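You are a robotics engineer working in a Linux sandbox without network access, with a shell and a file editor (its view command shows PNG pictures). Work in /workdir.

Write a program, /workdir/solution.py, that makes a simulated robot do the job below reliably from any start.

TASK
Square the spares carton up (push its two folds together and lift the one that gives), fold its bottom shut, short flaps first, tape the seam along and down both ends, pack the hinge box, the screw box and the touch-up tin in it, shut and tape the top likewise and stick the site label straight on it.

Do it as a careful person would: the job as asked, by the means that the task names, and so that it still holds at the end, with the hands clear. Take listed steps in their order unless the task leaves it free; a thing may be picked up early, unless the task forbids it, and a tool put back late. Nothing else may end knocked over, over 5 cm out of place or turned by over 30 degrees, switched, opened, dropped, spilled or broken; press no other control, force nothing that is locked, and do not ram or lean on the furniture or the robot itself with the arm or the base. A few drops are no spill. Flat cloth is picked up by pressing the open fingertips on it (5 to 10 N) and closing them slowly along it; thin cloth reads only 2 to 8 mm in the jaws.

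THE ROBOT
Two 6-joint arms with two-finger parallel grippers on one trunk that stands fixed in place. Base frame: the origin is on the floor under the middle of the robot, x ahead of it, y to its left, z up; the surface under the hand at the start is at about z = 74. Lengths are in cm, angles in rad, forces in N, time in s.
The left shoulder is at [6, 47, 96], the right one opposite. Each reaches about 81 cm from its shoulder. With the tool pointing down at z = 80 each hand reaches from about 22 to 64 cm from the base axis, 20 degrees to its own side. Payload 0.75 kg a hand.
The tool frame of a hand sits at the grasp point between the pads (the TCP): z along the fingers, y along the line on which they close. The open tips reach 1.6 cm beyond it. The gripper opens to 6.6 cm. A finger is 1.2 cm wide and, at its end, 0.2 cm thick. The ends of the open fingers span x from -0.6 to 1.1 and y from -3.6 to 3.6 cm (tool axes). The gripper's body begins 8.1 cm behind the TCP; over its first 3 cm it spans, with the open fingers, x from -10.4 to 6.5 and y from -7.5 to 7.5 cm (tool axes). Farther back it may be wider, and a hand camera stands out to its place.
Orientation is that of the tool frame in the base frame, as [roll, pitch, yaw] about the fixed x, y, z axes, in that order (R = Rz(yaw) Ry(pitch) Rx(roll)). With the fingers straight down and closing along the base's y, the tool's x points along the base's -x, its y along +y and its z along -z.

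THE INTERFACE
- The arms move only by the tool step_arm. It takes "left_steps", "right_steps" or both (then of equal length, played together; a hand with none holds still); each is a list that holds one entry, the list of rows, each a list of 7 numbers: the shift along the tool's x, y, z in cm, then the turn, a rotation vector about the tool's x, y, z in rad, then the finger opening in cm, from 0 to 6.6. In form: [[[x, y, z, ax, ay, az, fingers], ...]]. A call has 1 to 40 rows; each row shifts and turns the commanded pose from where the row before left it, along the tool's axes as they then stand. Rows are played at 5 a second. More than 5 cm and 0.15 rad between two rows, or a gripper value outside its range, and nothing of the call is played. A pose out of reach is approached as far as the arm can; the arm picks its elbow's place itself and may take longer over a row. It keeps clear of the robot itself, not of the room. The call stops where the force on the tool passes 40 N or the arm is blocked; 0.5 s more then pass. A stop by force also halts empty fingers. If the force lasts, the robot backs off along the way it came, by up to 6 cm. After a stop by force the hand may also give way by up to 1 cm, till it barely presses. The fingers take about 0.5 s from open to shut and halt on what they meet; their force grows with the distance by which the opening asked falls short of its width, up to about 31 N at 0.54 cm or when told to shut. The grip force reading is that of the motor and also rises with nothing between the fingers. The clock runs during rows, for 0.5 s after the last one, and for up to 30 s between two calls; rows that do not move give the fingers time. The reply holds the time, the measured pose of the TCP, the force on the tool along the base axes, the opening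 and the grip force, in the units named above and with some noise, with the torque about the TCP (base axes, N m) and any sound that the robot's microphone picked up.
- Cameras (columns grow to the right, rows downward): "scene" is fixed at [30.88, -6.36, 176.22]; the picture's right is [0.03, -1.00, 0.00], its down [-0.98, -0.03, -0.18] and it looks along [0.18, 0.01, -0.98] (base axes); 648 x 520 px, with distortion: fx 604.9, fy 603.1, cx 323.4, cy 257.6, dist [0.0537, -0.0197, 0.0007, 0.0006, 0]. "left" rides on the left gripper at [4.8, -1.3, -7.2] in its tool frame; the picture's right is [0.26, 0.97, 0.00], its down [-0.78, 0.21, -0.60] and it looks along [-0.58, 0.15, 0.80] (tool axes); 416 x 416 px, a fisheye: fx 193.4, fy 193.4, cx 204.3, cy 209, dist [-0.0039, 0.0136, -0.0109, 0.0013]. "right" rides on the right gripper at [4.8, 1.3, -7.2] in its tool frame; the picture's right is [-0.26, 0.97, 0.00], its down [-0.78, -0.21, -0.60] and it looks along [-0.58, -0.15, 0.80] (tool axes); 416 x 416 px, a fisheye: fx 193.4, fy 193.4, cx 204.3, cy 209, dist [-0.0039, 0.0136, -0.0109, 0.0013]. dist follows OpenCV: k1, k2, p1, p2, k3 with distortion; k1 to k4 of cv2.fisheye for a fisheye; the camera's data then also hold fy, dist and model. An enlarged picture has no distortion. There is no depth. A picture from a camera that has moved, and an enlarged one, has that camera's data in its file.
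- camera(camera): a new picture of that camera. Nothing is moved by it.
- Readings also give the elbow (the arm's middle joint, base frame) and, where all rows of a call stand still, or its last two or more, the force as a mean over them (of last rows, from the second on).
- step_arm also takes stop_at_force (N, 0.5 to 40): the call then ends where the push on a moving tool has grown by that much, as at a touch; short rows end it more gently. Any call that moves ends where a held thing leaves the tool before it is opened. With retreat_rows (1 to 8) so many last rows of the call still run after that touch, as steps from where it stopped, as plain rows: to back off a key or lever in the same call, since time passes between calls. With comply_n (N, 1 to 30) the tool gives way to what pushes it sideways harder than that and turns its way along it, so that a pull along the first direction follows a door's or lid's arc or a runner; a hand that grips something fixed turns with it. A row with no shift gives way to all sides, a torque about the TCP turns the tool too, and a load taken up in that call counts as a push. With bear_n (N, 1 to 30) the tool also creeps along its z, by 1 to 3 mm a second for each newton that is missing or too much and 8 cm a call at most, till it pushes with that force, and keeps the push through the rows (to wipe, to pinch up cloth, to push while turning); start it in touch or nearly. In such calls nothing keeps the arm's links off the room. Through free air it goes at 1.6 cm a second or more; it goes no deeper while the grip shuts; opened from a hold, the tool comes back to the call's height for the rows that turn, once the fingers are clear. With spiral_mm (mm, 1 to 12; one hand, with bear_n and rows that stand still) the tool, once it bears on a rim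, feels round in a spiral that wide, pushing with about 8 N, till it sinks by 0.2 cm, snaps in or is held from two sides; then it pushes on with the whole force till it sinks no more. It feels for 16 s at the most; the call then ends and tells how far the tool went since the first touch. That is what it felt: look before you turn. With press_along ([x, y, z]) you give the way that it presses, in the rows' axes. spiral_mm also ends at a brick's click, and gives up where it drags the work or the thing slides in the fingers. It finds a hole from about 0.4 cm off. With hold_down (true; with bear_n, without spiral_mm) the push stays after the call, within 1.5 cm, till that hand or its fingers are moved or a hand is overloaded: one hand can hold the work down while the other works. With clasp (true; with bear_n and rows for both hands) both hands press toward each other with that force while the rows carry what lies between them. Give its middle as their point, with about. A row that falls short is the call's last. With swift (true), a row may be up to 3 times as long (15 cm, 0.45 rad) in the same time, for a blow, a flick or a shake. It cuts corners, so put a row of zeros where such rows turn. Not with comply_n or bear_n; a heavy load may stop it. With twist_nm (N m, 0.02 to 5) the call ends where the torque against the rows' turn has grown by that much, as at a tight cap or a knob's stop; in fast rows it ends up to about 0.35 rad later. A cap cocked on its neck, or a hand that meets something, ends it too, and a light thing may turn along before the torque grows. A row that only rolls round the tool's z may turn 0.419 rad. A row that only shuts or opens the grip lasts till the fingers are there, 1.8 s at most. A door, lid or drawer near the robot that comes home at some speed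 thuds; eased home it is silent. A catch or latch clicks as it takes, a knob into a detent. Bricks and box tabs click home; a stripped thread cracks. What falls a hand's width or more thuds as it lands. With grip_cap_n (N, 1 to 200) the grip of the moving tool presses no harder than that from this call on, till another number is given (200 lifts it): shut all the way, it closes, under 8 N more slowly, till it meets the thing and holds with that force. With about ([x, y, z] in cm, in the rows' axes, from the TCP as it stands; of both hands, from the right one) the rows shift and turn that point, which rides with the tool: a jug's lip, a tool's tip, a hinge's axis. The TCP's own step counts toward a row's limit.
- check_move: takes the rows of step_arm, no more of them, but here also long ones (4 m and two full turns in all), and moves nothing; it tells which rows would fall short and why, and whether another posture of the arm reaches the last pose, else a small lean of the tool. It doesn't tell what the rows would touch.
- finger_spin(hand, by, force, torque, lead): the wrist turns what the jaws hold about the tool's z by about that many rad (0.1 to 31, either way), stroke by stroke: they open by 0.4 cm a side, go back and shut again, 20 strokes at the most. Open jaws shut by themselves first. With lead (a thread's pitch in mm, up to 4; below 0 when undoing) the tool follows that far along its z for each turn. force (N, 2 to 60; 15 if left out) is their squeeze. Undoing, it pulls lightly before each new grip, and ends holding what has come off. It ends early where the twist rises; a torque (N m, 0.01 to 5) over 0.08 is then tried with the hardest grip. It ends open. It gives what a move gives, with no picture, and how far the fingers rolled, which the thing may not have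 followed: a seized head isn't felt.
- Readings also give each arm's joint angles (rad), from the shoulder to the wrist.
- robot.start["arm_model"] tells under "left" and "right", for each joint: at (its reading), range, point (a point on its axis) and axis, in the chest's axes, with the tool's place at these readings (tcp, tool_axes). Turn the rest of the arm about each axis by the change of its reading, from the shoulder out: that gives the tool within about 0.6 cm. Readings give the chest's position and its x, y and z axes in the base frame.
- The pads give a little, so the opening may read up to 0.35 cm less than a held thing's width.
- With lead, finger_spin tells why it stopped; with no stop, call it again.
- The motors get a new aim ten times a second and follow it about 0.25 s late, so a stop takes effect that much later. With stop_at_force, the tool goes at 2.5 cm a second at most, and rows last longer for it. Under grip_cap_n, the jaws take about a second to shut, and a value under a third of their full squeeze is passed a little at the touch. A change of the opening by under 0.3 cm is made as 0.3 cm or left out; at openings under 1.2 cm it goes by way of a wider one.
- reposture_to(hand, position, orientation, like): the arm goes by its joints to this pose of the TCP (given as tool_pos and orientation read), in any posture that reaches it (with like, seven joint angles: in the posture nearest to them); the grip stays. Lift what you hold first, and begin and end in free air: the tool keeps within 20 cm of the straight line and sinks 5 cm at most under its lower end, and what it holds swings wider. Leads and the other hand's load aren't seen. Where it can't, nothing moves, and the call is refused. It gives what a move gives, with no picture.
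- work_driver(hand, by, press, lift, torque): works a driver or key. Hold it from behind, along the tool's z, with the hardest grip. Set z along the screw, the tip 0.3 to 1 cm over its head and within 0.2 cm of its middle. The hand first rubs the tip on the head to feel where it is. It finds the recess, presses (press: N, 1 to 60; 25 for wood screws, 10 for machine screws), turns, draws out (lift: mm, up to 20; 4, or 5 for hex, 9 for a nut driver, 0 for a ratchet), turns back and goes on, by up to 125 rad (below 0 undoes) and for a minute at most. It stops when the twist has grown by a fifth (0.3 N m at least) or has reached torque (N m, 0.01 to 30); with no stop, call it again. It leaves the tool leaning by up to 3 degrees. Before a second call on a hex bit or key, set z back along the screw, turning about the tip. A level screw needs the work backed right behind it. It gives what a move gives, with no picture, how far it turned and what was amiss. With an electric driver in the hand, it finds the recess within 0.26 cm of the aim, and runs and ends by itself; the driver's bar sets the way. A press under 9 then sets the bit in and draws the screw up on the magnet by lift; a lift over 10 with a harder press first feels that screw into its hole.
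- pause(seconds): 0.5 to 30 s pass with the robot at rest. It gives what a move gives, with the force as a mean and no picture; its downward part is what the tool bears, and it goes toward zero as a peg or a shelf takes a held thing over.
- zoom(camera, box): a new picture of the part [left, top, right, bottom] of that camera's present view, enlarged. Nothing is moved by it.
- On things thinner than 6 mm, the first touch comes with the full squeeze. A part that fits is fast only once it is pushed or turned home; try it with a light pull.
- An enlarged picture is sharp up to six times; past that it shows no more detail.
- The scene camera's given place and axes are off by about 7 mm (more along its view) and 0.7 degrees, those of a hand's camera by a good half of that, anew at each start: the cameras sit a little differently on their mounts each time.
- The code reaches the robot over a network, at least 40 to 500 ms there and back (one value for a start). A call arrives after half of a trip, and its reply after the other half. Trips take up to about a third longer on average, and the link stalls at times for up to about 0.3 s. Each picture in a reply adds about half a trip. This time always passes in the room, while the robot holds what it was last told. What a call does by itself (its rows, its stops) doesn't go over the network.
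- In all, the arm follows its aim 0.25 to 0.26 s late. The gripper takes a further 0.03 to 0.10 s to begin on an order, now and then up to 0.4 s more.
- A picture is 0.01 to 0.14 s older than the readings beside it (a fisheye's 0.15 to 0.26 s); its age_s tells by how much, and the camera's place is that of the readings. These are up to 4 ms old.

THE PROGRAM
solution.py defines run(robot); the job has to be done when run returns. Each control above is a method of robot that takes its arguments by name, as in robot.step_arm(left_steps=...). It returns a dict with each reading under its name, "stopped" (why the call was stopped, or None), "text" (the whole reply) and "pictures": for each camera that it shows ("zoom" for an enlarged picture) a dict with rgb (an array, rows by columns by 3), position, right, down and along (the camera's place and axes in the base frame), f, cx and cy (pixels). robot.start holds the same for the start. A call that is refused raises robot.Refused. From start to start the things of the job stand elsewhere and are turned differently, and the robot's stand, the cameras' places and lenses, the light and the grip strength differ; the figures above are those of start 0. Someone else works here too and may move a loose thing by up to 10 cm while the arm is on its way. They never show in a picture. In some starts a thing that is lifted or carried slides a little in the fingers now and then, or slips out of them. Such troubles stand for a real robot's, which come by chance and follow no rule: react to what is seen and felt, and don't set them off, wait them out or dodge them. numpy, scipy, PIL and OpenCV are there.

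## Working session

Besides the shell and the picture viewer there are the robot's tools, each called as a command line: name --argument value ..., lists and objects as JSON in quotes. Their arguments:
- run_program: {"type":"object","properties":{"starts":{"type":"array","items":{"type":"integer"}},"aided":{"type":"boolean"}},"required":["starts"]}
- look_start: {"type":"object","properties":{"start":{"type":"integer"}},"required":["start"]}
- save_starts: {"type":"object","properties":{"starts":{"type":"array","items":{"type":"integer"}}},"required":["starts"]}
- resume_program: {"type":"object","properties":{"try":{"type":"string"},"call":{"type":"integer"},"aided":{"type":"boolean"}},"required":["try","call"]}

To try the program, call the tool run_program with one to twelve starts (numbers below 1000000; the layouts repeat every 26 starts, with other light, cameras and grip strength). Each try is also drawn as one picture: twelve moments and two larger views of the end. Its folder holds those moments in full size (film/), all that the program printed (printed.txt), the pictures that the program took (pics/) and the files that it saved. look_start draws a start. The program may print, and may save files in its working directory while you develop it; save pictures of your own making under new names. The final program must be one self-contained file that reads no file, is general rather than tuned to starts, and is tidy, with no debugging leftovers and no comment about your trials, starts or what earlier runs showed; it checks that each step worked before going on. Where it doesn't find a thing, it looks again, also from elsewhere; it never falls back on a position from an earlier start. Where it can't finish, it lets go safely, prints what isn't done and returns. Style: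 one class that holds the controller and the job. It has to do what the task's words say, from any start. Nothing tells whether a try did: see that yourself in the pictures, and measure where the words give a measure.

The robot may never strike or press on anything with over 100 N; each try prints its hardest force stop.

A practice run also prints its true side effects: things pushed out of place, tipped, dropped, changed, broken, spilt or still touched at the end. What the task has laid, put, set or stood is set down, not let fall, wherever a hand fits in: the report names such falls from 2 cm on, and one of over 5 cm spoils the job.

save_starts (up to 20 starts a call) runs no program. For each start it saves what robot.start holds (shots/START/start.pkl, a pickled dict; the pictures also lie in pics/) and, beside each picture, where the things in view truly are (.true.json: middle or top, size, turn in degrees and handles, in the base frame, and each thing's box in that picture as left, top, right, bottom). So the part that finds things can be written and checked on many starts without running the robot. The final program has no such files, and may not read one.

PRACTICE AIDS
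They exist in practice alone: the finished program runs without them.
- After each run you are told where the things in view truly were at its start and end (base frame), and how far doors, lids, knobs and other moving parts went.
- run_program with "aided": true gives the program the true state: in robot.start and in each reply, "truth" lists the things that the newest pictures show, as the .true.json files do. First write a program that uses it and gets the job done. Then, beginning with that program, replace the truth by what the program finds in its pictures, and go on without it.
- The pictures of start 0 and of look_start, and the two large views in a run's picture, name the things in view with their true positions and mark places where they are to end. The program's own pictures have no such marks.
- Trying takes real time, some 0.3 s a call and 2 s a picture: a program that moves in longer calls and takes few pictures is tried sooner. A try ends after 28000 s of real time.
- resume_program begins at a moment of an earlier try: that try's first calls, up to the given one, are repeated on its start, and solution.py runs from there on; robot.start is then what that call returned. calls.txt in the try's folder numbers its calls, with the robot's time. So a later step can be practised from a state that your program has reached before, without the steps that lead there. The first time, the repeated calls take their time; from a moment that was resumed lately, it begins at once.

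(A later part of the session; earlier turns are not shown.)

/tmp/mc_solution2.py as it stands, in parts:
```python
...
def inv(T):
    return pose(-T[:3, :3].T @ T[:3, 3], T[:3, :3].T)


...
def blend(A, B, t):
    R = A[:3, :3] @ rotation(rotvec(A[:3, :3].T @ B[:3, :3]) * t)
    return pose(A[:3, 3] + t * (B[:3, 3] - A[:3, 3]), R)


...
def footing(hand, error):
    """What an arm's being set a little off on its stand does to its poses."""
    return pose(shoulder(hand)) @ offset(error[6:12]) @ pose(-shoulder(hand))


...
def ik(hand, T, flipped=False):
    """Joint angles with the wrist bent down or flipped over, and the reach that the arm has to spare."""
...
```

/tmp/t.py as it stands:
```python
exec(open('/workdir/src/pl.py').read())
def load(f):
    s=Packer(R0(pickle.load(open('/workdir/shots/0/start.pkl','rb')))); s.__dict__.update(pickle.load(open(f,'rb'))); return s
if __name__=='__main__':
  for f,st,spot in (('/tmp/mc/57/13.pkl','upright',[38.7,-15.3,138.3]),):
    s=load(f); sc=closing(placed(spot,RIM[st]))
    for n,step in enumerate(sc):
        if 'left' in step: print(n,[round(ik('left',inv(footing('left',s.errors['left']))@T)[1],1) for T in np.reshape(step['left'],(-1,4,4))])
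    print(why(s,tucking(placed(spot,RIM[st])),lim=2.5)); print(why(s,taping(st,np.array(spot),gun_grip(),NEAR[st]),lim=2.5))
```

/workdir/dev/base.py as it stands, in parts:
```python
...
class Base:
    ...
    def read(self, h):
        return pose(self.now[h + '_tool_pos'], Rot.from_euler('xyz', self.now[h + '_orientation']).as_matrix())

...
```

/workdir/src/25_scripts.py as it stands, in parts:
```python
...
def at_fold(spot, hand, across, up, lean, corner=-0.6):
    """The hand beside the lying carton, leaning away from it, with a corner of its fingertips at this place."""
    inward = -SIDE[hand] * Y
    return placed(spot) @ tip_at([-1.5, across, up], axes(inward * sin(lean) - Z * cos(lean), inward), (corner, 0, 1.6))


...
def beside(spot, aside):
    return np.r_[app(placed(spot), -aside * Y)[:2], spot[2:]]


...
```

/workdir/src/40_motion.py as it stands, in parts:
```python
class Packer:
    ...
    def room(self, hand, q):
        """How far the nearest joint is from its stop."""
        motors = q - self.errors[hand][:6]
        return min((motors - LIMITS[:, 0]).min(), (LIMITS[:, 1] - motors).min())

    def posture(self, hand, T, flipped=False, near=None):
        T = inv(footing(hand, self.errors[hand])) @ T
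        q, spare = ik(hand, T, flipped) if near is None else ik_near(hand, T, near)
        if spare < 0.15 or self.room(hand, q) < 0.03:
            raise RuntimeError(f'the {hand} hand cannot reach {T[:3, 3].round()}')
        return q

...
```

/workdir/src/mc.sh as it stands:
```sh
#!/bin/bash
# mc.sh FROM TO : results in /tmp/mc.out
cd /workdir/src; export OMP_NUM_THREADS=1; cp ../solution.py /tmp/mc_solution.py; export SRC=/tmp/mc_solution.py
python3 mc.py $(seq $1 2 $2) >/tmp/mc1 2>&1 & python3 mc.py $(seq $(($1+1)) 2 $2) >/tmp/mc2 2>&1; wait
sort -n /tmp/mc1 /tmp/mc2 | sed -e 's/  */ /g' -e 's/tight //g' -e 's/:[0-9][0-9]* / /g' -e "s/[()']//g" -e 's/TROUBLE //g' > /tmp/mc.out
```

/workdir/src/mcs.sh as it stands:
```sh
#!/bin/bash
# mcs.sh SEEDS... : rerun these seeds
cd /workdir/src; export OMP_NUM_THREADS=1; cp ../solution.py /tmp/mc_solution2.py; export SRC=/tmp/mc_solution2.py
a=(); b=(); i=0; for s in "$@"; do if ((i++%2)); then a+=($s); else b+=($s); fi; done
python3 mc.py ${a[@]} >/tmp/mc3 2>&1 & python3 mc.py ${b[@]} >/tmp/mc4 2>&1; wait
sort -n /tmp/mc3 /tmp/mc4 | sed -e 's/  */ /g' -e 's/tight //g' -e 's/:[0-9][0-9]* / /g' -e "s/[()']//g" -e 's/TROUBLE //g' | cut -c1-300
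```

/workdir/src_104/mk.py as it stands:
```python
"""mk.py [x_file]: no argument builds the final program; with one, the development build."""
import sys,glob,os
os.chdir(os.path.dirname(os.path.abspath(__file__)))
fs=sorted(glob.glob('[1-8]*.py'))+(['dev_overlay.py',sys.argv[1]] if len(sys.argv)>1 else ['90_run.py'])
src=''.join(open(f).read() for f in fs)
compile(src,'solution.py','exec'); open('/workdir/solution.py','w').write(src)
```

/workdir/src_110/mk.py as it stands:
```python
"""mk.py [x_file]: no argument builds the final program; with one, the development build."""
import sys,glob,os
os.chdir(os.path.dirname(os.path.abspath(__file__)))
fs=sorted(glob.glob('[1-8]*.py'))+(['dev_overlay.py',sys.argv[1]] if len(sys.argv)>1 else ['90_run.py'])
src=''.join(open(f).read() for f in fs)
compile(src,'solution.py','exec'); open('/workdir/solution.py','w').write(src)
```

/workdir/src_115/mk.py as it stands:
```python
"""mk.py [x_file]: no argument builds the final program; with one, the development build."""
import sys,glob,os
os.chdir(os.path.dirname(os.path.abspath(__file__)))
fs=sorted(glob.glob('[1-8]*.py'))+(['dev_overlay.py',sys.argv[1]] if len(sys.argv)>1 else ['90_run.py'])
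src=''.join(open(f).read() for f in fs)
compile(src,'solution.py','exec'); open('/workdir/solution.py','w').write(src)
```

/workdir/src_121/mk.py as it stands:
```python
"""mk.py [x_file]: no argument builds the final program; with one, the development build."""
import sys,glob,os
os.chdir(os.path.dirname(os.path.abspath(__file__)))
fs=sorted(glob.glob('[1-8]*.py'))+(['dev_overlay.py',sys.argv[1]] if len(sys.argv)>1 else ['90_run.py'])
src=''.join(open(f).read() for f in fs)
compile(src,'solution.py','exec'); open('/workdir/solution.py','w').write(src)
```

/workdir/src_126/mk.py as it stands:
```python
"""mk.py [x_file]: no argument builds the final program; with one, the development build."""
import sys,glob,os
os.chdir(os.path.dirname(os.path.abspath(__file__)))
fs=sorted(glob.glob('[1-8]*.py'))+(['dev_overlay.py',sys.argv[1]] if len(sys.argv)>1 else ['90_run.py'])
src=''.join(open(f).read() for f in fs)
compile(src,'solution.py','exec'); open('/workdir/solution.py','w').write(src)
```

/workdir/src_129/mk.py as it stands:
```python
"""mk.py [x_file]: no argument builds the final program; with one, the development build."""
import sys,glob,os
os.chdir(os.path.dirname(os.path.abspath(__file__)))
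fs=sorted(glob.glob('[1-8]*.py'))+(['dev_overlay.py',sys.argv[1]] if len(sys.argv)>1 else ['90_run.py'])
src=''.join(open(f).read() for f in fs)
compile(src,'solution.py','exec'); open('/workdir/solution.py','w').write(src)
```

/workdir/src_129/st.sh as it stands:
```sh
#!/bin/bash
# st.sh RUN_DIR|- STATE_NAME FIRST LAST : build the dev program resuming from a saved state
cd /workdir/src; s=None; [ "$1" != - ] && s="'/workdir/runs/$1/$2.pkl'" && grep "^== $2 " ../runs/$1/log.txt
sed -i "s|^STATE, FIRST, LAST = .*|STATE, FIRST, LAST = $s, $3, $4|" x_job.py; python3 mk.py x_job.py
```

```bash
cd /workdir/src; cat > /tmp/t2.py <<'EOF'
exec(open('/tmp/t.py').read().split("if __name__")[0])
s=load('/tmp/mc/127/3.pkl')
print(s.errors['left'])
for st in ([43.5,-19.4,1.5],[43.8,-20,0]):
  A=at_fold(st,'left',13.4,0.1,20)
  for aside in (0,3,6,8):
    B=at_fold(beside(np.array(st),aside),'left',13.1,0,40)
    r=[ik('left',inv(footing('left',s.errors['left']))@blend(A,B,t)) for t in np.linspace(0,1,6)]
    print(aside,[round(x[1],2) for x in r],[round(float(s.room('left',x[0])),2) for x in r])
EOF
python3 /tmp/t2.py; grep -v "^\[" /tmp/mc/127/log.txt | tail -12 | cut -c1-200
```

```text
[-0.02  0.01 -0.    0.01  0.06 -0.03  0.22  0.05  0.04 -0.   -0.01  0.   -0.18  0.28 -0.21  0.    0.    0.  ]
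0 [2.4, 3.47, 4.49, 5.45, 6.34, 7.16] [0.11, 0.16, 0.19, 0.22, 0.23, 0.24]
3 [2.4, 2.99, 3.54, 4.03, 4.46, 4.83] [0.11, 0.13, 0.15, 0.16, 0.16, 0.16]
6 [2.4, 2.51, 2.57, 2.59, 2.54, 2.44] [0.11, 0.11, 0.1, 0.09, 0.07, 0.05]
8 [2.4, 2.18, 1.92, 1.61, 1.25, 0.81] [0.11, 0.09, 0.06, 0.03, -0.02, -0.07]
0 [1.46, 2.51, 3.5, 4.43, 5.3, 6.09] [0.05, 0.11, 0.15, 0.17, 0.19, 0.21]
3 [1.46, 2.03, 2.57, 3.05, 3.47, 3.82] [0.05, 0.08, 0.1, 0.11, 0.12, 0.12]
6 [1.46, 1.56, 1.62, 1.64, 1.6, 1.49] [0.05, 0.05, 0.04, 0.03, 0.01, -0.01]
8 [1.46, 1.24, 0.99, 0.69, 0.33, -0.1] [0.05, 0.02, -0.01, -0.05, -0.11, -0.23]
       T 
== 3 call 35 t 57
#### 3 square_up t=57 cpu=26 mem=112
TROUBLE the left hand cannot reach [42. -6. 75.] [('square_up', 1908), ('transform', 1914), ('rows', 1171), ('posture', 1157)]
       T 
  identify flat [] [ 43.8 -19.9  -1.8] true None
TROUBLE the left hand cannot reach [42. -6. 75.] [('square_up', 1908), ('transform', 1914), ('rows', 1171), ('posture', 1157)]
       T 
  identify flat [] [ 43.8 -19.9  -1.8] true None
TROUBLE the left hand cannot reach [42. -6. 75.] [('square_up', 1908), ('transform', 1914), ('rows', 1171), ('posture', 1157)]
       T 
FAILED repeatedly
```

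```bash
cd /workdir/src; sed -i 's/if spare < 0.15 or self.room(hand, q) < 0.03:/if spare < 0.15 or self.room(hand, q) < 0.02:/' 40_motion.py; ./st.sh - - 0 99; K=1.3 ./mcs.sh 127 153; sed -n 346,490p 25_scripts.py
```

```text
            lifted(cutting(18, -3, 58), cutting(19, 9, 62)),
            dict(push=unloaded('left')), dict(left=steadying(rim)[0]['left'])]


def retracing(before, step, gain):
    """Rolls over the last stretch of the tape again, so much harder and a little farther."""
    T, force = step['right'], step['push']['right']
    start = before['right'] if 'rolls' in before else T
    return [dict(push=unloaded('right')),
            dict(right=[shifted(start, -0.5 * unit(force)), start, shifted(T, 0.5 * step['rolls'])], push={'right': np.outer((0, gain, gain), force)}, speed=5)]


def peering(hand, rim, swing):
    """Aims a hand's camera at the end of the carton on its side, from so far round towards its shoulder."""
    place = app(rim, [12.2 * SIDE[hand], 0, -3])
    way = rim[:3, :3] @ Rz(-swing) @ [SIDE[hand] * cos(55), 0, sin(55)]
    return [{hand: tip_at(place, axes(-way, shoulder(hand) - place), (2.5, 0, 16)), 'jaws': {hand: 6.6}, 'free': True}]


def gun_grip(turn=0):
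    """The hand on the gun's handle, close to the roll, in the gun's frame."""
    return pose(HANDLE, Rz(turn) @ Rx(180))


def tipped(spot, roll, up=0):
    """The gun rolled on to its edge and drawn within reach. Lifted flat, it would swing nose down between the pads."""
    way = (shoulder('right') - placed(spot)[:3, 3]) * [1, 1, 0]
    step = abs(sin(roll)) * (6.1 * Z + max(0, norm(way) - 44) * unit(way)) + up * Z
    return shifted(placed(spot) @ pose((HANDLE - Rx(roll) @ HANDLE) * Y, Rx(roll)), step)


def clutching(spot, grip):
    """The right hand comes down well clear of the gun's roll, moves up to it and takes the handle."""
    def hand(up, short):
        return placed(spot, TABLE + up) @ pose(-short * X) @ grip
    return [dict(right=hand(10, 0.7), jaws={'right': 5.5}, free=True), dict(right=hand(6, 0.7), speed=8, settle=['right']),
            dict(right=hand(0, 0.7), speed=8, stop_at_force=18), dict(right=hand(0, 0), speed=2),
            dict(jaws={'right': 0}, wait=3, grip_cap_n=200)]


def fetching(spot, turn, roll):
    """Takes the gun, rolls it on to its edge and lifts it."""
    grip = gun_grip(turn)
    return [*clutching(spot, grip),
            dict(right=[tipped(spot, share * roll) @ grip for share in (0.25, 0.5, 0.75, 1)] + [tipped(spot, roll, 8) @ grip], speed=8, load=gun_load(grip))]


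def shunting(start, end, turn, pitch, roll):
    """Slides the gun over the table by its handle. Leaning, the hand reaches farther."""
    grip = pose(HANDLE + [-1, 0, abs(roll) / 25], Rx(roll) @ Ry(-pitch) @ Rz(turn) @ Rx(180))
    way = [placed(spot, TABLE + 0.2 + 6 * abs(sin(roll))) @ grip for spot in np.linspace(start, end, 7)]
    return [*clutching(start, grip),
            dict(right=way[0], speed=8), dict(right=way[1:], speed=8, load=dict(NO_LOAD, balls=gun_load(grip)['balls'])),
            dict(right=placed(end) @ grip, speed=8, load=NO_LOAD),
            dict(jaws={'right': 4.5}, wait=3),
            dict(right=placed(end, TABLE + 10) @ grip)]


def returning(spot, grip, roll):
    """Lays the gun down where it was."""
    up = max(0, HANDLE[2] - grip[2, 3])
    return [dict(right=tipped(spot, roll, 8) @ grip, free=True),
            dict(right=[tipped(spot, share * roll, up + 0.3) @ grip for share in (1, 0.75, 0.5, 0.25, 0)], speed=8),
            dict(right=tipped(spot, 0, up) @ grip, load=NO_LOAD),
            dict(jaws={'right': 3.8}, wait=3),
            dict(right=tipped(spot, 0, 10) @ grip)]


def gun_load(grip):
    held = inv(grip)
    return {'balls': carried(held, GUN_BALLS), 'point': app(held, ROLLER), 'weight': 3.5, 'middle': app(held, [2, 0, 2.9]), 'dip': 0.4}


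def taking(name, spot, hold, draw, tilt):
    """The left hand takes one of the goods with this hold and lifts it, after drawing it aside. Tilted, it reaches farther."""
    T = placed(spot, TABLE + abs(tilt) / 30) @ hold @ pose(tilt / 64 * Y, Rx(tilt))
    box = np.array(list(itertools.product(np.linspace(-0.5, 0.5, 5), (-0.5, 0.5), (0.5, 1)))) * GOODS[name]
    return [dict(left=shifted(T, 9 * Z), jaws={'left': 6.6}, free=True), dict(left=shifted(T, 4.5 * Z), speed=8, settle=['left']),
            dict(left=T, speed=8, stop_at_force=18),
            dict(jaws={'left': 0}, wait=6, grip_cap_n=15),
            dict(left=[shifted(T, draw + 0.6 * Z), shifted(T, draw + 8 * Z)], speed=10, passes=app(placed(spot), box) + draw + 2 * Z)]


def goods_hold(name, along, turn, pitch):
    return pose(R=Rz(turn)) @ pose([along, 0, GOODS[name][2] - 1.2], axes(X * sin(pitch) - Z * cos(pitch), -X))


def goods_load(name, hold):
    length, width, height = GOODS[name]
    balls = np.array([(x, 0, height / 2, 0.58 * width) for x in np.linspace(width - length, length - width, 3) / 2])
    return dict(NO_LOAD, balls=carried(inv(hold), balls), weight=1.5)


def setting_down(way, width):
    """The left hand lowers what it holds through these poses, lets go and goes back the same way."""
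    return [dict(left=way[0], free=True), dict(left=way[1:-1], speed=10), dict(left=way[-1], speed=4),
            dict(left=way[-1], jaws={'left': width + 1.1}, wait=3, load=NO_LOAD),
            dict(left=[back(way[-1], 3), *way[-3::-1]], speed=10)]


def parking(name, spot, hold):
    return setting_down([placed(spot, TABLE + up) @ hold for up in (8, 5, 2, 0.15)], GOODS[name][1])


def packing(name, spot, height=2.4):
    """Lowers one of the goods, held at this height over its bottom, between the upright flaps."""
    def hand(share, up):
        along, roll = np.multiply(PLACES[name], share)
        place = [along, np.interp(up, (2, 6, 12, 20), (-2.2, -2.5, -2.7, -1.6)), up + height * cos(roll) + GOODS[name][1] / 2 * abs(sin(roll))]
        return placed(spot, TABLE + 1) @ pose(place, Ry(-roll) @ Rz(-90) @ axes(X * sin(PITCH) - Z * cos(PITCH), -X))
    return setting_down([hand(0, 20), hand(0.3, 12), hand(0.9, 6), hand(1, 2), hand(1, 0)], GOODS[name][1])


def drawing(state, start, end):
    """The right hand presses on the lid of the taped carton and draws it along; bottom up, that works only along the seam."""
    def hand(spot, up):
        return placed(spot, RIM[state]) @ tip_at([0, -1.5, up], axes(-Z * cos(12) - Y * sin(12), Y), (0.6, 0, 1.6))
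    return [dict(right=hand(start, 4), jaws={'right': 6.6}, free=True),
            dict(right=[hand(start, 0)] * 2, push={'right': [0 * Z, (-18 if state == 'upright' else -8) * Z]}, speed=6),
            dict(right=hand(end, 0), speed=5, passes=hull(placed(end), RIM[state] - TABLE, 0), rests=footprint(end) - 2 * X),
            dict(right=[hand(end, up) for up in (0, 5)], push=unloaded('right'))]


def label_grip(turn=-15):
    """The left hand on the end of the label, turned by so much, in a frame at that end with x away from the label."""
    return pose(R=Rz(180) @ Ry(20 / cos(turn))) @ tip_at(1.6 * X, Rz(turn) @ axes(X, Y))


def peeling(spot, grip):
    """The left hand takes the label by the end that overhangs its feeder and draws it off."""
    def hand(away, up, short=0):
        return back(placed(spot, LABEL_HEIGHT) @ pose([-6.05 - away, 0, 0.55 + up], Rz(180)) @ grip, short)
    return [dict(left=hand(0, 0, 7), jaws={'left': 2.6}, free=True), dict(left=hand(0, 0, 2), speed=5, settle=['left']), dict(left=hand(0, 0), speed=4),
            dict(jaws={'left': 0}, wait=3, grip_cap_n=200),
            dict(left=[hand(2, 0.3), hand(5, 0.8), hand(9, 2), hand(12, 5)], speed=6),
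            dict(left=hand(12, 14), speed=8, load=LABEL_LOAD)]


def clasping(hand, pivot, roll, slope, away=0.0, twist=0):
    """The hand against a long wall of the shut carton, which is rolled about the line between the hands."""
    inward = SIDE[hand] * Y
    R = Ry(twist) @ axes(inward * cos(slope) - Z * sin(slope), Z)
    return pivot @ pose(R=Ry(roll)) @ tip_at(-inward * (8.9 + away + 0.6 * abs(sin(slope))), R)
```

```bash
cd /workdir/src; (K=1.0 nohup ./mc.sh 260 415 >/dev/null 2>&1 &); cat 30_vision.py 50_seeing.py
```

```text
# ---------------------------------------------------------------- pictures

def camera_pose(picture):
    R = Rotation.from_matrix(np.column_stack([picture['right'], picture['down'], picture['along']]))
    return pose(picture['position'], R.as_matrix())


def project(picture, eye, points):
    """The pixels at which a camera at the pose eye sees these points."""
    d = (np.asarray(points, float) - eye[:3, 3]) @ eye[:3, :3]
    x, y, z = d[..., 0], d[..., 1], d[..., 2]
    if picture.get('model') == 'fisheye':
        r = np.hypot(x, y) + 1e-9
        angle = np.arctan2(r, z)
        scale = angle * np.polyval([*picture['dist'][::-1], 1], np.minimum(angle, 1.3) ** 2) / r
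        x, y = x * scale, y * scale
    else:
        x, y = x / z, y / z
        k1, k2, p1, p2, k3 = picture.get('dist', np.zeros(5))
        r2 = np.minimum(x * x + y * y, 1.5)
        scale = 1 + r2 * (k1 + r2 * (k2 + r2 * k3))
        x, y = x * scale + 2 * p1 * x * y + p2 * (r2 + 2 * x * x), y * scale + 2 * p2 * x * y + p1 * (r2 + 2 * y * y)
    return np.stack([picture['cx'] + picture['f'] * x, picture['cy'] + picture.get('fy', picture['f']) * y], axis=-1)


def sample(image, pixels):
    """The image's values at these pixels, 0 outside it."""
    pixels = np.float32(pixels)
    return cv2.remap(image, pixels[..., 0], pixels[..., 1], cv2.INTER_LINEAR)


def grid(xs, ys, z):
    return np.stack([*np.meshgrid(xs, ys, indexing='ij'), np.full((len(xs), len(ys)), float(z))], axis=-1)


def ramp(value, low, high):
    return np.clip((value - low) / (high - low), 0, 1)


def table_grey(picture):
    points = grid(np.arange(36, 75), np.arange(-62, 40), TABLE)
    rgb = sample(picture['rgb'], project(picture, camera_pose(picture), points)).reshape(-1, 3) + 1.0
    light = rgb.mean(axis=1)
    plain = (np.abs(rgb[:, 0] - rgb[:, 2]) < 0.34 * light) & (light > 0.55 * np.percentile(light[light > 2], 80))
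    return np.float32(np.median(rgb[plain], axis=0))


def colours(view, pixels):
    """How well a view fits each of the things' colours at these pixels, from 0 to 1."""
    values = sample(view['image'], pixels)
    rgb, known = values[..., :3], values[..., 3]
    r, g, b = rgb.transpose(2, 0, 1) + 0.03
    warm, rosy, light = (r - b) / (r + b), (r - g) / (r + g), rgb.mean(axis=2)
    card = ramp(warm, 0.12, 0.22) * ramp(warm, 0.56, 0.48) * ramp(rosy, 0.24, 0.18) * ramp(light, 0.1, 0.2)
    return {'card': card, 'face': card * ramp(light, 0.45, 0.75), 'lit card': ramp(warm, 0.12, 0.22) * ramp(light, 0.33, 0.55),
            'orange': ramp(warm, 0.42, 0.55) * ramp(rosy, 0.42, 0.34),
            'red': ramp(rosy, 0.04, 0.14) * ramp(rosy / np.maximum(warm, 0.01), 0.6, 0.8),
            'blue': ramp(warm, -0.04, -0.16) * ramp(light, 0.15, 0.3),
            'green': ramp(rosy, -0.025, -0.06) * ramp(g - 0.35 * r - 0.65 * b, 0.005, 0.04),
            'white': ramp(light, 0.95, 1.25) * ramp(np.abs(warm), 0.2, 0.1),
            'pale': ramp(light, 0.55, 1.05),
            'plain': ramp(light, 0.45, 0.7) * ramp(warm, 0.26, 0.12),
            'paper': 0.5 + np.clip(light + 3 * warm - 1, -0.5, 0.5) * ramp(warm, 0.22, 0.14) * ramp(light, 0.35, 0.5),
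            'dark': ramp(light, 0.7, 0.5) * ramp(np.abs(warm), 0.3, 0.2) * known,
            'known': known, 'rgb': rgb, 'rosy': rosy}


def balanced(picture, grey):
    """The picture in shares of the table's grey, with a fourth channel that tells where it shows anything."""
    rgb = cv2.GaussianBlur(np.float32(picture['rgb']), (0, 0), 0.7) / grey
    rows, columns = np.indices(rgb.shape[:2])
    known = (np.hypot(columns - picture['cx'], rows - picture['cy']) < 195) | (picture.get('model') != 'fisheye')
    return np.dstack([rgb, np.float32(known)])


def cast(origin, points, parts):
    """The colour that each ray from the origin through the points meets first, '' for none."""
    depth, first = np.full(points.shape[:-1], np.inf), np.full(points.shape[:-1], -1)
    for i, (_, frame, half, rounded) in enumerate(parts):
        start, way = app(inv(frame), origin) / half, (points - origin) @ frame[:3, :3] / half + 1e-9
        ends = (-1 - start) / way, (1 - start) / way
        near, far = np.minimum(*ends).max(axis=-1), np.maximum(*ends).min(axis=-1)
        hit = (0 < near) & (near < far) & (near < depth)
        if rounded:
            hit &= norm((start + near[..., None] * way)[..., :2]) < 1
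        depth[hit], first[hit] = near[hit], i
    return np.array([p[0] for p in parts] + [''])[first]


def hidden(origin, points, balls):
    """Whether one of the balls lies between the origin and each point."""
    way, covered = points - origin, np.zeros(points.shape[:-1], bool)
    distance = norm(way)
    for to, radius in zip(balls[:, :3] - origin, balls[:, 3]):
        along = way @ to / distance
        covered |= (along > math.sqrt(max(0, to @ to - radius ** 2))) & (along < distance + 1)
    return covered


def edge_points(half, rounded):
    """Points along a part's edges and the edges' directions, in its own frame and in half sizes."""
    if rounded:
        angles = np.linspace(0, 2 * math.pi, 32, endpoint=False)
        c, s = np.cos(angles), np.sin(angles)
        return np.column_stack([c, s, np.ones(32)]), np.column_stack([-s, c, np.zeros(32)])
    points, directions = [], []
    for axis in np.flatnonzero(half > 0.5):
        steps = np.linspace(-1, 1, int(5 * math.sqrt(half[axis])) + 4)[1:-1]
        for corner, step in itertools.product(itertools.product((-1, 1), repeat=2), steps):
            if half[2] > 0.05 or corner[1] > 0:
                points.append(np.insert(np.array(corner, float), axis, step))
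                directions.append(np.eye(3)[axis])
    return np.array(points), np.array(directions)


def placed_points(parts, index, local):
    frames, halves = (np.array([p[k] for p in parts])[index] for k in (1, 2))
    return np.einsum('nij,nj->ni', frames[:, :3, :3], local * halves) + frames[:, :3, 3]


def outline(view, eye, parts, reach):
    """Matches the outlines of a thing's colours with edges up to reach (cm) away in the picture.

    Gives the parts' numbers, points in their frames, the pixels found for them and the edges' normals there.
    """
    picture, origin = view['picture'], eye[:3, 3]
    marks = [(i, *edge_points(p[2], p[3])) for i, p in enumerate(parts) if p[0] in TRACED]
    index = np.concatenate([[i] * len(points) for i, points, _ in marks])
    local, directions = (np.vstack([m[k] for m in marks]) for k in (1, 2))
    points, colour = placed_points(parts, index, local), np.array([p[0] for p in parts])[index]
    directions = placed_points(parts, index, local + directions) - points
    directions /= norm(directions)[:, None]
    side = np.cross(directions, points - origin)
    side /= norm(side)[:, None] + 1e-9
    pixel = norm(points - origin) / picture['f']
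    offsets = np.column_stack([-2.5 * pixel, -0.2 * pixel, 0.2 * pixel, 2.5 * pixel])
    seen = cast(origin, points[:, None] + offsets[..., None] * side[:, None], parts)
    own = seen == colour[:, None]
    side[own[:, 3]] *= -1
    at = project(picture, eye, points)
    keep = (own[:, 0] == own[:, 1]) & (own[:, 1] != own[:, 2]) & (own[:, 2] == own[:, 3]) & (seen != 'any').all(axis=1)
    keep &= (colour != 'pale') | (seen == 'dark').any(axis=1)
    keep &= (sample(view['image'], at[None])[0, :, 3] > 0.9) & ~hidden(origin, points, view['arms'])
    if not keep.any():
        return index[keep], local[keep], at[keep], at[keep], 0
    index, local, points, colour, directions, side, at = (a[keep] for a in (index, local, points, colour, directions, side, at))
    normal = (project(picture, eye, points + 0.05 * directions) - at)[:, ::-1] * [1, -1]
    normal *= np.sign(((project(picture, eye, points + 0.05 * side) - at) * normal).sum(axis=1, keepdims=True)) / norm(normal)[:, None]
    span = np.maximum(reach / pixel[keep], 1.5)[:, None]
    steps = np.arange(-math.ceil(span.max()) - 3, math.ceil(span.max()) + 3.1, 0.5)
    maps = colours(view, at[:, None] + steps[:, None] * normal[:, None])
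    fits, dark, known = sum(maps[c] * (colour == c)[:, None] for c in set(colour)), maps['dark'], maps['known']
    drop = (fits[:, :-12] + fits[:, 3:-9] - fits[:, 9:-3] - fits[:, 12:]) / 2 * (known[:, 12:] > 0.9) * (np.abs(steps[6:-6]) <= span)
    trusted = np.isin(colour, ('pale', 'green')) | (colour == 'card') & ~hidden(origin, points, view['arms'] * [1, 1, 1, 1.8])
    drop *= (np.minimum(dark[:, 12:], dark[:, 9:-3]) < 0.5) | trusted[:, None]
    best = (drop - 0.15 * np.abs(steps[6:-6]) / span).argmax(axis=1)
    found = at + steps[6:-6][best][:, None] * normal
    profile = sample(view['image'], found[:, None] + np.linspace(-2.5, 2.5, 11)[:, None] * normal[:, None])[..., :3]
    contrast = profile[:, :1] - profile[:, -1:]
    share = np.clip(((profile - profile[:, -1:]) * contrast).sum(axis=2) / ((contrast ** 2).sum(axis=2) + 1e-6), 0, 1)
    found += ((share.sum(axis=1) - 0.5) / 2 - 2.5)[:, None] * normal
    good = drop[np.arange(len(best)), best] > 0.35
    return index[good], local[good], found[good], normal[good], len(good)


TRACED = ('card', 'face', 'red', 'blue', 'green', 'pale', 'plain')

ERROR_SPREAD = (np.repeat([0.7, 1.2, 0.012], [2, 1, 3]),  # of the scene camera's place and axes
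                np.repeat([0.04, 0.4, 0.006, 0.001, 0.3, 0.5, 0.006], [6, 3, 2, 1, 2, 1, 3]))  # of an arm's joints, footing, camera
NUDGE = 0.001


def spread(spot):
    """How far each value of a spot may be off; a carton with all its flaps shut has a fixed shape."""
    return np.array([3, 3, 10, 1.5, 0.1, 0.1, 0.1, 0.1] if min(spot[4:], default=0) > 89 else [3.0, 3, 10, 6, 15, 15, 15, 15])[:len(spot)]


def nudges(spreads):
    return np.vstack([0 * spreads, NUDGE * np.diag(spreads)])


    # ------------------------------------------------------------ looking

    def view(self, camera, picture):
        """A picture with what is needed to measure in it."""
        if camera not in self.grey:
            self.grey[camera] = table_grey(picture)
        arms = [self.balls(h, self.joints(h), self.width(h)) for h in HANDS if h != camera]
        if camera in HANDS:
            arms.append(carried(self.tool(camera), finger_balls(self.width(camera)) * [1, 1, 1, 1.35]))
        view = {'camera': camera, 'picture': picture, 'image': balanced(picture, self.grey[camera]),
                'arms': np.vstack(arms), 'mount': camera_pose(picture)}
        if camera in HANDS:
            view.update(motors=self.motors(camera), mount=inv(self.reading(camera)) @ view['mount'])
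        return view

    def look(self, camera):
        return self.view(camera, self.call('camera', camera=camera)['pictures'][camera])

    def looks(self, name):
        """Views by the scene camera and by each empty hand that is near the thing."""
        near = [h for h in HANDS if self.load[h] is NO_LOAD and norm(self.aim(h)[:2, 3] - self.spots[name][:2]) < 42]
        self.latest = [self.look(camera) for camera in (*near, 'scene')]
        return self.latest

    def eye(self, view, error=None):
        """Where the camera of a view truly was."""
        camera = view['camera']
        error = self.errors[camera] if error is None else error
        T = view['mount'] @ offset(error[-6:])
        return footing(camera, error) @ fk(camera, view['motors'] + error[:6]) @ T if camera in HANDS else T

    def overhead(self, views, points, names):
        """The maps of the named colours at these points, blended from all views, and the weight that each view has at each point."""
        sums, weights = dict.fromkeys(names, 0), []
        for view in views:
            eye = self.eye(view)
            maps, way = colours(view, project(view['picture'], eye, points)), eye[:3, 3] - points
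            weight = maps['known'] * ramp(way[..., 2] / norm(way), 0.55, 0.9) * (way @ eye[:3, 2] < 0)
            weights.append(np.float32(weight * ~hidden(eye[:3, 3], points, view['arms']) * np.minimum(view['picture']['f'] / norm(way), 10)))
            for c in names:
                sums[c] = sums[c] + (maps[c].T * weights[-1].T).T
        return {c: np.float32(sums[c].T / (sum(weights).T + 0.05)).T for c in names}, np.array(weights)

    def table_edge(self, views, points, contrast):
        """The first row of these points on the table's plane at which the table ends in a straight line, or the view does."""
        maps, weights = self.overhead(views, points, ['rgb'])
        balls = np.insert(points.reshape(-1, 3), 3, 2.5, axis=1)
        bare = np.min([gaps(balls, self.obstacles[name]) for name in ('carton', 'label', 'gun', *GOODS)], axis=0) > 0
        usable = (weights.sum(axis=0) > 1) & bare.reshape(points.shape[:2])
        change = np.ma.masked_array(maps['rgb'][4:] - maps['rgb'][:-4], np.dstack([~(usable[4:] & usable[:-4])] * 3))
        strength = norm(np.ma.median(change, axis=1).filled(1))
        return points[3 + np.argmax(np.r_[strength, 1] > contrast), 0]

    def seam(self, view, rim):
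        """The dark line between the long flaps: how plain it is, how far it lies off the rim's middle and how far it is turned."""
        best, across = (0, 0, 0), np.arange(-50, 51) * 0.06
        maps, weights = self.overhead([view], app(rim, grid(np.arange(-44, 45) / 4, across, 0)), ['rgb', 'card'])
        light = maps['rgb'].mean(axis=2) + 0.05
        beside, card = (np.minimum(np.roll(a, 7, 1), np.roll(a, -7, 1)) for a in (light, maps['card'] * (weights[0] > 0.3)))
        groove = np.clip(1 - light / beside, 0, 0.5) * card
        for turn in np.arange(-7, 7.1, 0.25):
            line = sum(np.roll(row, -round((i - 44) / 4 * sin(turn) / 0.06)) for i, row in enumerate(groove)) / 4
            best = max(best, (line.max() - np.median(line), across[line.argmax()], turn))
        return best

    def match(self, views, name, spot, reach, turns):
        """The best match of a thing within reach (cm) of a spot and at these turns from it: its score, up to 1, and its spot."""
        parts = shape(name, spot)
        height = max(p[1][2, 3] for p in parts)
        radius = max(norm(p[1][:2, 3] - spot[:2]) + norm(p[2]) for p in parts) + 2
        step = max(0.3, radius / 50)
        inner, outer = (np.arange(-int(r / step), int(r / step) + 1) * step for r in (radius, radius + reach))
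        maps, weights = self.overhead(views, grid(spot[0] + outer, spot[1] + outer, height), {p[0] for p in parts} - {'any'})
        unseen = np.float32(0.35 * ramp(weights.sum(axis=0), 0.5, 0))
        origin = np.average([self.eye(view)[:3, 3] for view in views], axis=0, weights=weights.sum(axis=(1, 2)) + 1e-9)
        best = (-1, spot)
        for turn in turns:
            turned = np.r_[spot[:2], spot[2] + turn, spot[3:]]
            seen, score = cast(origin, grid(spot[0] + inner, spot[1] + inner, height), shape(name, turned)), 0
            for colour, values in maps.items():
                inside = seen == colour
                around = (cv2.blur(np.float32(inside), (9, 9)) > 0.1) & ~inside & (seen != 'any')
                template = np.float32(inside / max(1, inside.sum()) - around / max(1, around.sum()))
                score = score + cv2.matchTemplate(values + unseen, template, cv2.TM_CCORR) / len(maps)
            where = np.array(np.unravel_index(score.argmax(), score.shape))
            if score.max() > best[0]:
                best = (float(score.max()), np.r_[turned[:2] + (where - (len(score) - 1) / 2) * step, turned[2:]])
        return best

    def fit(self, views, spots, reaches, calibrate=False):
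        """Moves the things (and the cameras' and joints' errors) till their outlines lie on those in the views.

        Gives the spots, and for each thing the share of its outline that the better views show there.
        """
        state = {name: np.array(spot, float) for name, spot in spots.items()}
        prior = {name: (spot.copy(), spread(spot)) for name, spot in state.items()}
        for camera in {view['camera'] for view in views} if calibrate else ():
            state[camera] = self.errors[camera].copy()
            prior[camera] = (0, ERROR_SPREAD[camera in HANDS])
        ends = np.cumsum([0] + [len(x) for x in state.values()])
        columns = {key: slice(a, b) for key, a, b in zip(state, ends, ends[1:])}
        for reach in reaches:
            bodies = {name: [shape(name, state[name] + d) for d in nudges(prior[name][1])] for name in spots}
            slopes, misses, noise, shares = [], [], [], {name: [0.0] for name in spots}
            for view in views:
                camera, picture = view['camera'], view['picture']
                eyes = [self.eye(view, state[camera] + d) for d in nudges(prior[camera][1])] if calibrate else [self.eye(view)]
                for name, body in bodies.items():
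                    index, local, found, normal, count = outline(view, eyes[0], body[0], reach)
                    if len(index) < 4:
                        continue
                    points = [placed_points(parts, index, local) for parts in body]
                    slope = np.zeros((len(index), ends[-1]))
                    for key, pairs in ((name, [(eyes[0], p) for p in points]), (camera, [(e, points[0]) for e in eyes])):
                        miss = np.column_stack([((project(picture, *pair) - found) * normal).sum(axis=1) for pair in pairs])
                        if key in columns:
                            slope[:, columns[key]] = (miss[:, 1:] - miss[:, :1]) / NUDGE
                    pixel = norm(points[0] - eyes[0][:3, 3]) / picture['f']
                    slopes.append(slope), misses.append(miss[:, 0]), noise.append(np.hypot(0.4, max(0.06, reach / 5) / pixel))
                    shares[name].append((np.abs(miss[:, 0]) < np.hypot(0.8, 0.2 / pixel)).sum() / max(count, 20))
            if not slopes:
                return spots, dict.fromkeys(spots, 0.0)
            noise = np.concatenate(noise)
            slope, miss = np.vstack(slopes) / noise[:, None], np.concatenate(misses) / noise
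            drift, step = np.concatenate([(state[key] - prior[key][0]) / prior[key][1] for key in state]), np.zeros(ends[-1])
            for _ in range(8):
                weighted = slope.T / (1 + (miss + slope @ step) ** 2) / 6
                step = -np.linalg.solve(weighted @ slope + np.eye(ends[-1]), weighted @ miss + drift)
            for key in state:
                state[key] += step[columns[key]] * prior[key][1]
        for camera in state.keys() - spots.keys():
            if camera in HANDS:
                self.q[camera] = self.q[camera] + (state[camera] - self.errors[camera])[:6]
            self.errors[camera] = state[camera]
        return {name: state[name] for name in spots}, {name: sorted(found)[-1 - len(found) // 5] for name, found in shares.items()}
```

```bash
cd /workdir/src; for i in $(seq 57); do pgrep -f "python3.13 mc.py" >/dev/null || break; sleep 10; done; cat /tmp/mc1 /tmp/mc2 | grep FAILED | cut -c1-300; ls /tmp/mc | sort -n | tail -1
```

```text
376
```

```bash
cd /workdir/src; for i in $(seq 57); do pgrep -f "python3.13 mc.py" >/dev/null || break; sleep 10; done; ls /tmp/mc | sort -n | tail -1
```

```text
414
```

```bash
cd /workdir/src; for i in $(seq 57); do pgrep -f "python3.13 mc.py" >/dev/null || break; sleep 10; done; cat /tmp/mc1 /tmp/mc2 | grep FAILED | cut -c1-300; ls /tmp/mc | sort -n | tail -1
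```

```text
415
```

```bash
cd /workdir; cat /tmp/mc.out | cut -c1-160 | head -20; rm -rf src_130; cp -r src src_130; cd src; python3 mk.py; cd ..; wc solution.py; python3 -m pyflakes solution.py 2>&1 | head; python3 - <<'EOF'
import ast,re,collections
src=open('/workdir/solution.py').read(); t=ast.parse(src)
names=collections.Counter(re.findall(r'\w+',src))
for n in ast.walk(t):
    if isinstance(n,(ast.FunctionDef,ast.ClassDef)) and names[n.name]<2: print('unused def',n.name)
    if isinstance(n,ast.FunctionDef):
        body=collections.Counter(x.id for x in ast.walk(n) if isinstance(x,ast.Name) and isinstance(x.ctx,ast.Load))
        for a in n.args.args:
            if a.arg!='self' and not body[a.arg]: print('unused arg',n.name,a.arg)
        for x in ast.walk(n):
            if isinstance(x,ast.Name) and isinstance(x.ctx,ast.Store) and x.id!='_' and not body[x.id]: print('unused local',n.name,x.id)
for n in t.body:
    if isinstance(n,ast.Assign):
        for x in ast.walk(n.targets[0]):
            if isinstance(x,ast.Name) and names[x.id]<2: print('unused const',x.id)
attrs=collections.Counter((x.attr) for x in ast.walk(t) if isinstance(x,ast.Attribute) and isinstance(x.value,ast.Name) and x.value.id=='self')
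meth={n.name for c in t.body if isinstance(c,ast.ClassDef) for n in c.body if isinstance(n,ast.FunctionDef)}
print([m for m in meth if not attrs[m]], [a for a,c in attrs.items() if c<2 and a not in meth])
print(max(map(len,src.splitlines())))
EOF
grep -n "#" solution.py | grep -v "# -----" | cut -c1-170; grep -n "truth\|open(\|pickle" solution.py
```

```text
  2290  15246 124733 solution.py
python3.13: No module named pyflakes
unused def __init__
['__init__', 'work'] []
160
134:STIFFNESS = np.array([72.0, 320.0, 260.0, 75.0, 100.0, 12.0])  # N m per rad
135:TRAIL_UP = np.array([3, 8, 7, 5, 5, 6]) / 1000  # how far friction holds each joint back
137:SWEEP = np.array([50, 45, 35, 15, 20, 8.0])  # how far each joint moves the hand, per rad
238:FIXED = ('plate', 'label', 'leaflet', 'gun')  # what the work has to keep clear of
245:RIM = {'inverted': 92.8, 'upright': 84.4}  # height of the upper long flaps' creases
247:HANDLE = np.array([-3.45, -1.75, 2.3])  # where the gun is held
355:          **dict.fromkeys(GOODS, ((44, 18, 0), 30))}  # the part of the bench in which each thing is first looked for
361:#
362:# A script is a list of steps. A step holds the arguments of Packer.move. With 'free' its hand finds its own way
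363:# to the pose; 'passes' gives points that the work passes through, give or take its 'sway', 'rests' those on which it comes to stand.
364:# 'settle' names hands that are then in free air, 'feel' those on the table, 'holding' those with card in their jaws;
365:# 'rolls' is the way in which the gun lays tape, 'load' what the hand carries from this step on.
368:BLADE = np.array([0, -3.3, 1.6])  # the end of a pad of the open hand
372:LABEL_START = np.array([4.1, -4.2, 0])  # over which point of the lid the label's near edge hangs at first
373:ROLLS = (72, -72, 62, -62, 50, -50)  # how far the gun may be rolled before it is lifted
374:TWISTS = (0, 5, -5, 10, -10, 15, -15)  # and how far it may be turned on the table
376:LEANS = ((0, 0), (30, 0), (0, 20), (0, -20), (30, 25), (30, -25))  # of the hand that slides the gun: along its handle and across
378:DEEPEST = {'inverted': 135, 'upright': 127}  # how far the short flaps can be bent in
379:RESTING = {state: 0.56 * (angle - 9.5) for state, angle in DEEPEST.items()}  # and where they spring back to
380:TAILS = {'inverted': 5.2, 'upright': 4.0}  # how far down the near end the tape gun's roller goes
381:FLATTEST = {'inverted': 6, 'upright': 24}  # the gun's least slope there, with the hand over the robot's plate
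382:NEAR = {'inverted': (8, 0), 'upright': (0, 12)}  # the further slope and the tilt that are planned for
385:PLACES = {'hinge box': (-7, -20), 'screw box': (6.7, 19), 'tin': (0.3, 0)}  # where along the seam each is packed, and the hand's roll there
386:DRIFT = {'inverted': np.array([0.3, -1, 3.5]), 'upright': np.zeros(3)}  # how the carton gives way while its long flaps are folded
387:PINCH = 38  # how steeply the hands come at the flaps of the lying carton
388:SPLAY = 18  # how far the long top flaps are bent outward; one that leans in would lock the short ones
389:PITCH = 26  # the lean at which the hand's cameras fit between the long flaps
390:FLAP_OF = {'left': 0, 'right': 1}  # the short flap next to each hand while the seam runs across
1079:ERROR_SPREAD = (np.repeat([0.7, 1.2, 0.012], [2, 1, 3]),  # of the scene camera's place and axes
1080:                np.repeat([0.04, 0.4, 0.006, 0.001, 0.3, 0.5, 0.006], [6, 3, 2, 1, 2, 1, 3]))  # of an arm's joints, footing, camera
1267:        low[2] = min(1, start[2], goal[2]) - 0.1  # with a straight elbow, friction reads as a great force
2020:        if change(self.spots['gun'], self.stations['gun']) > 5:  # someone has given it a new place
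2089:        if step['rolls'][2] < 0 and all('rolls' in script()[number + i] for i in (-1, 1)) and self.prised() > 3:  # the roller has run ahead
```

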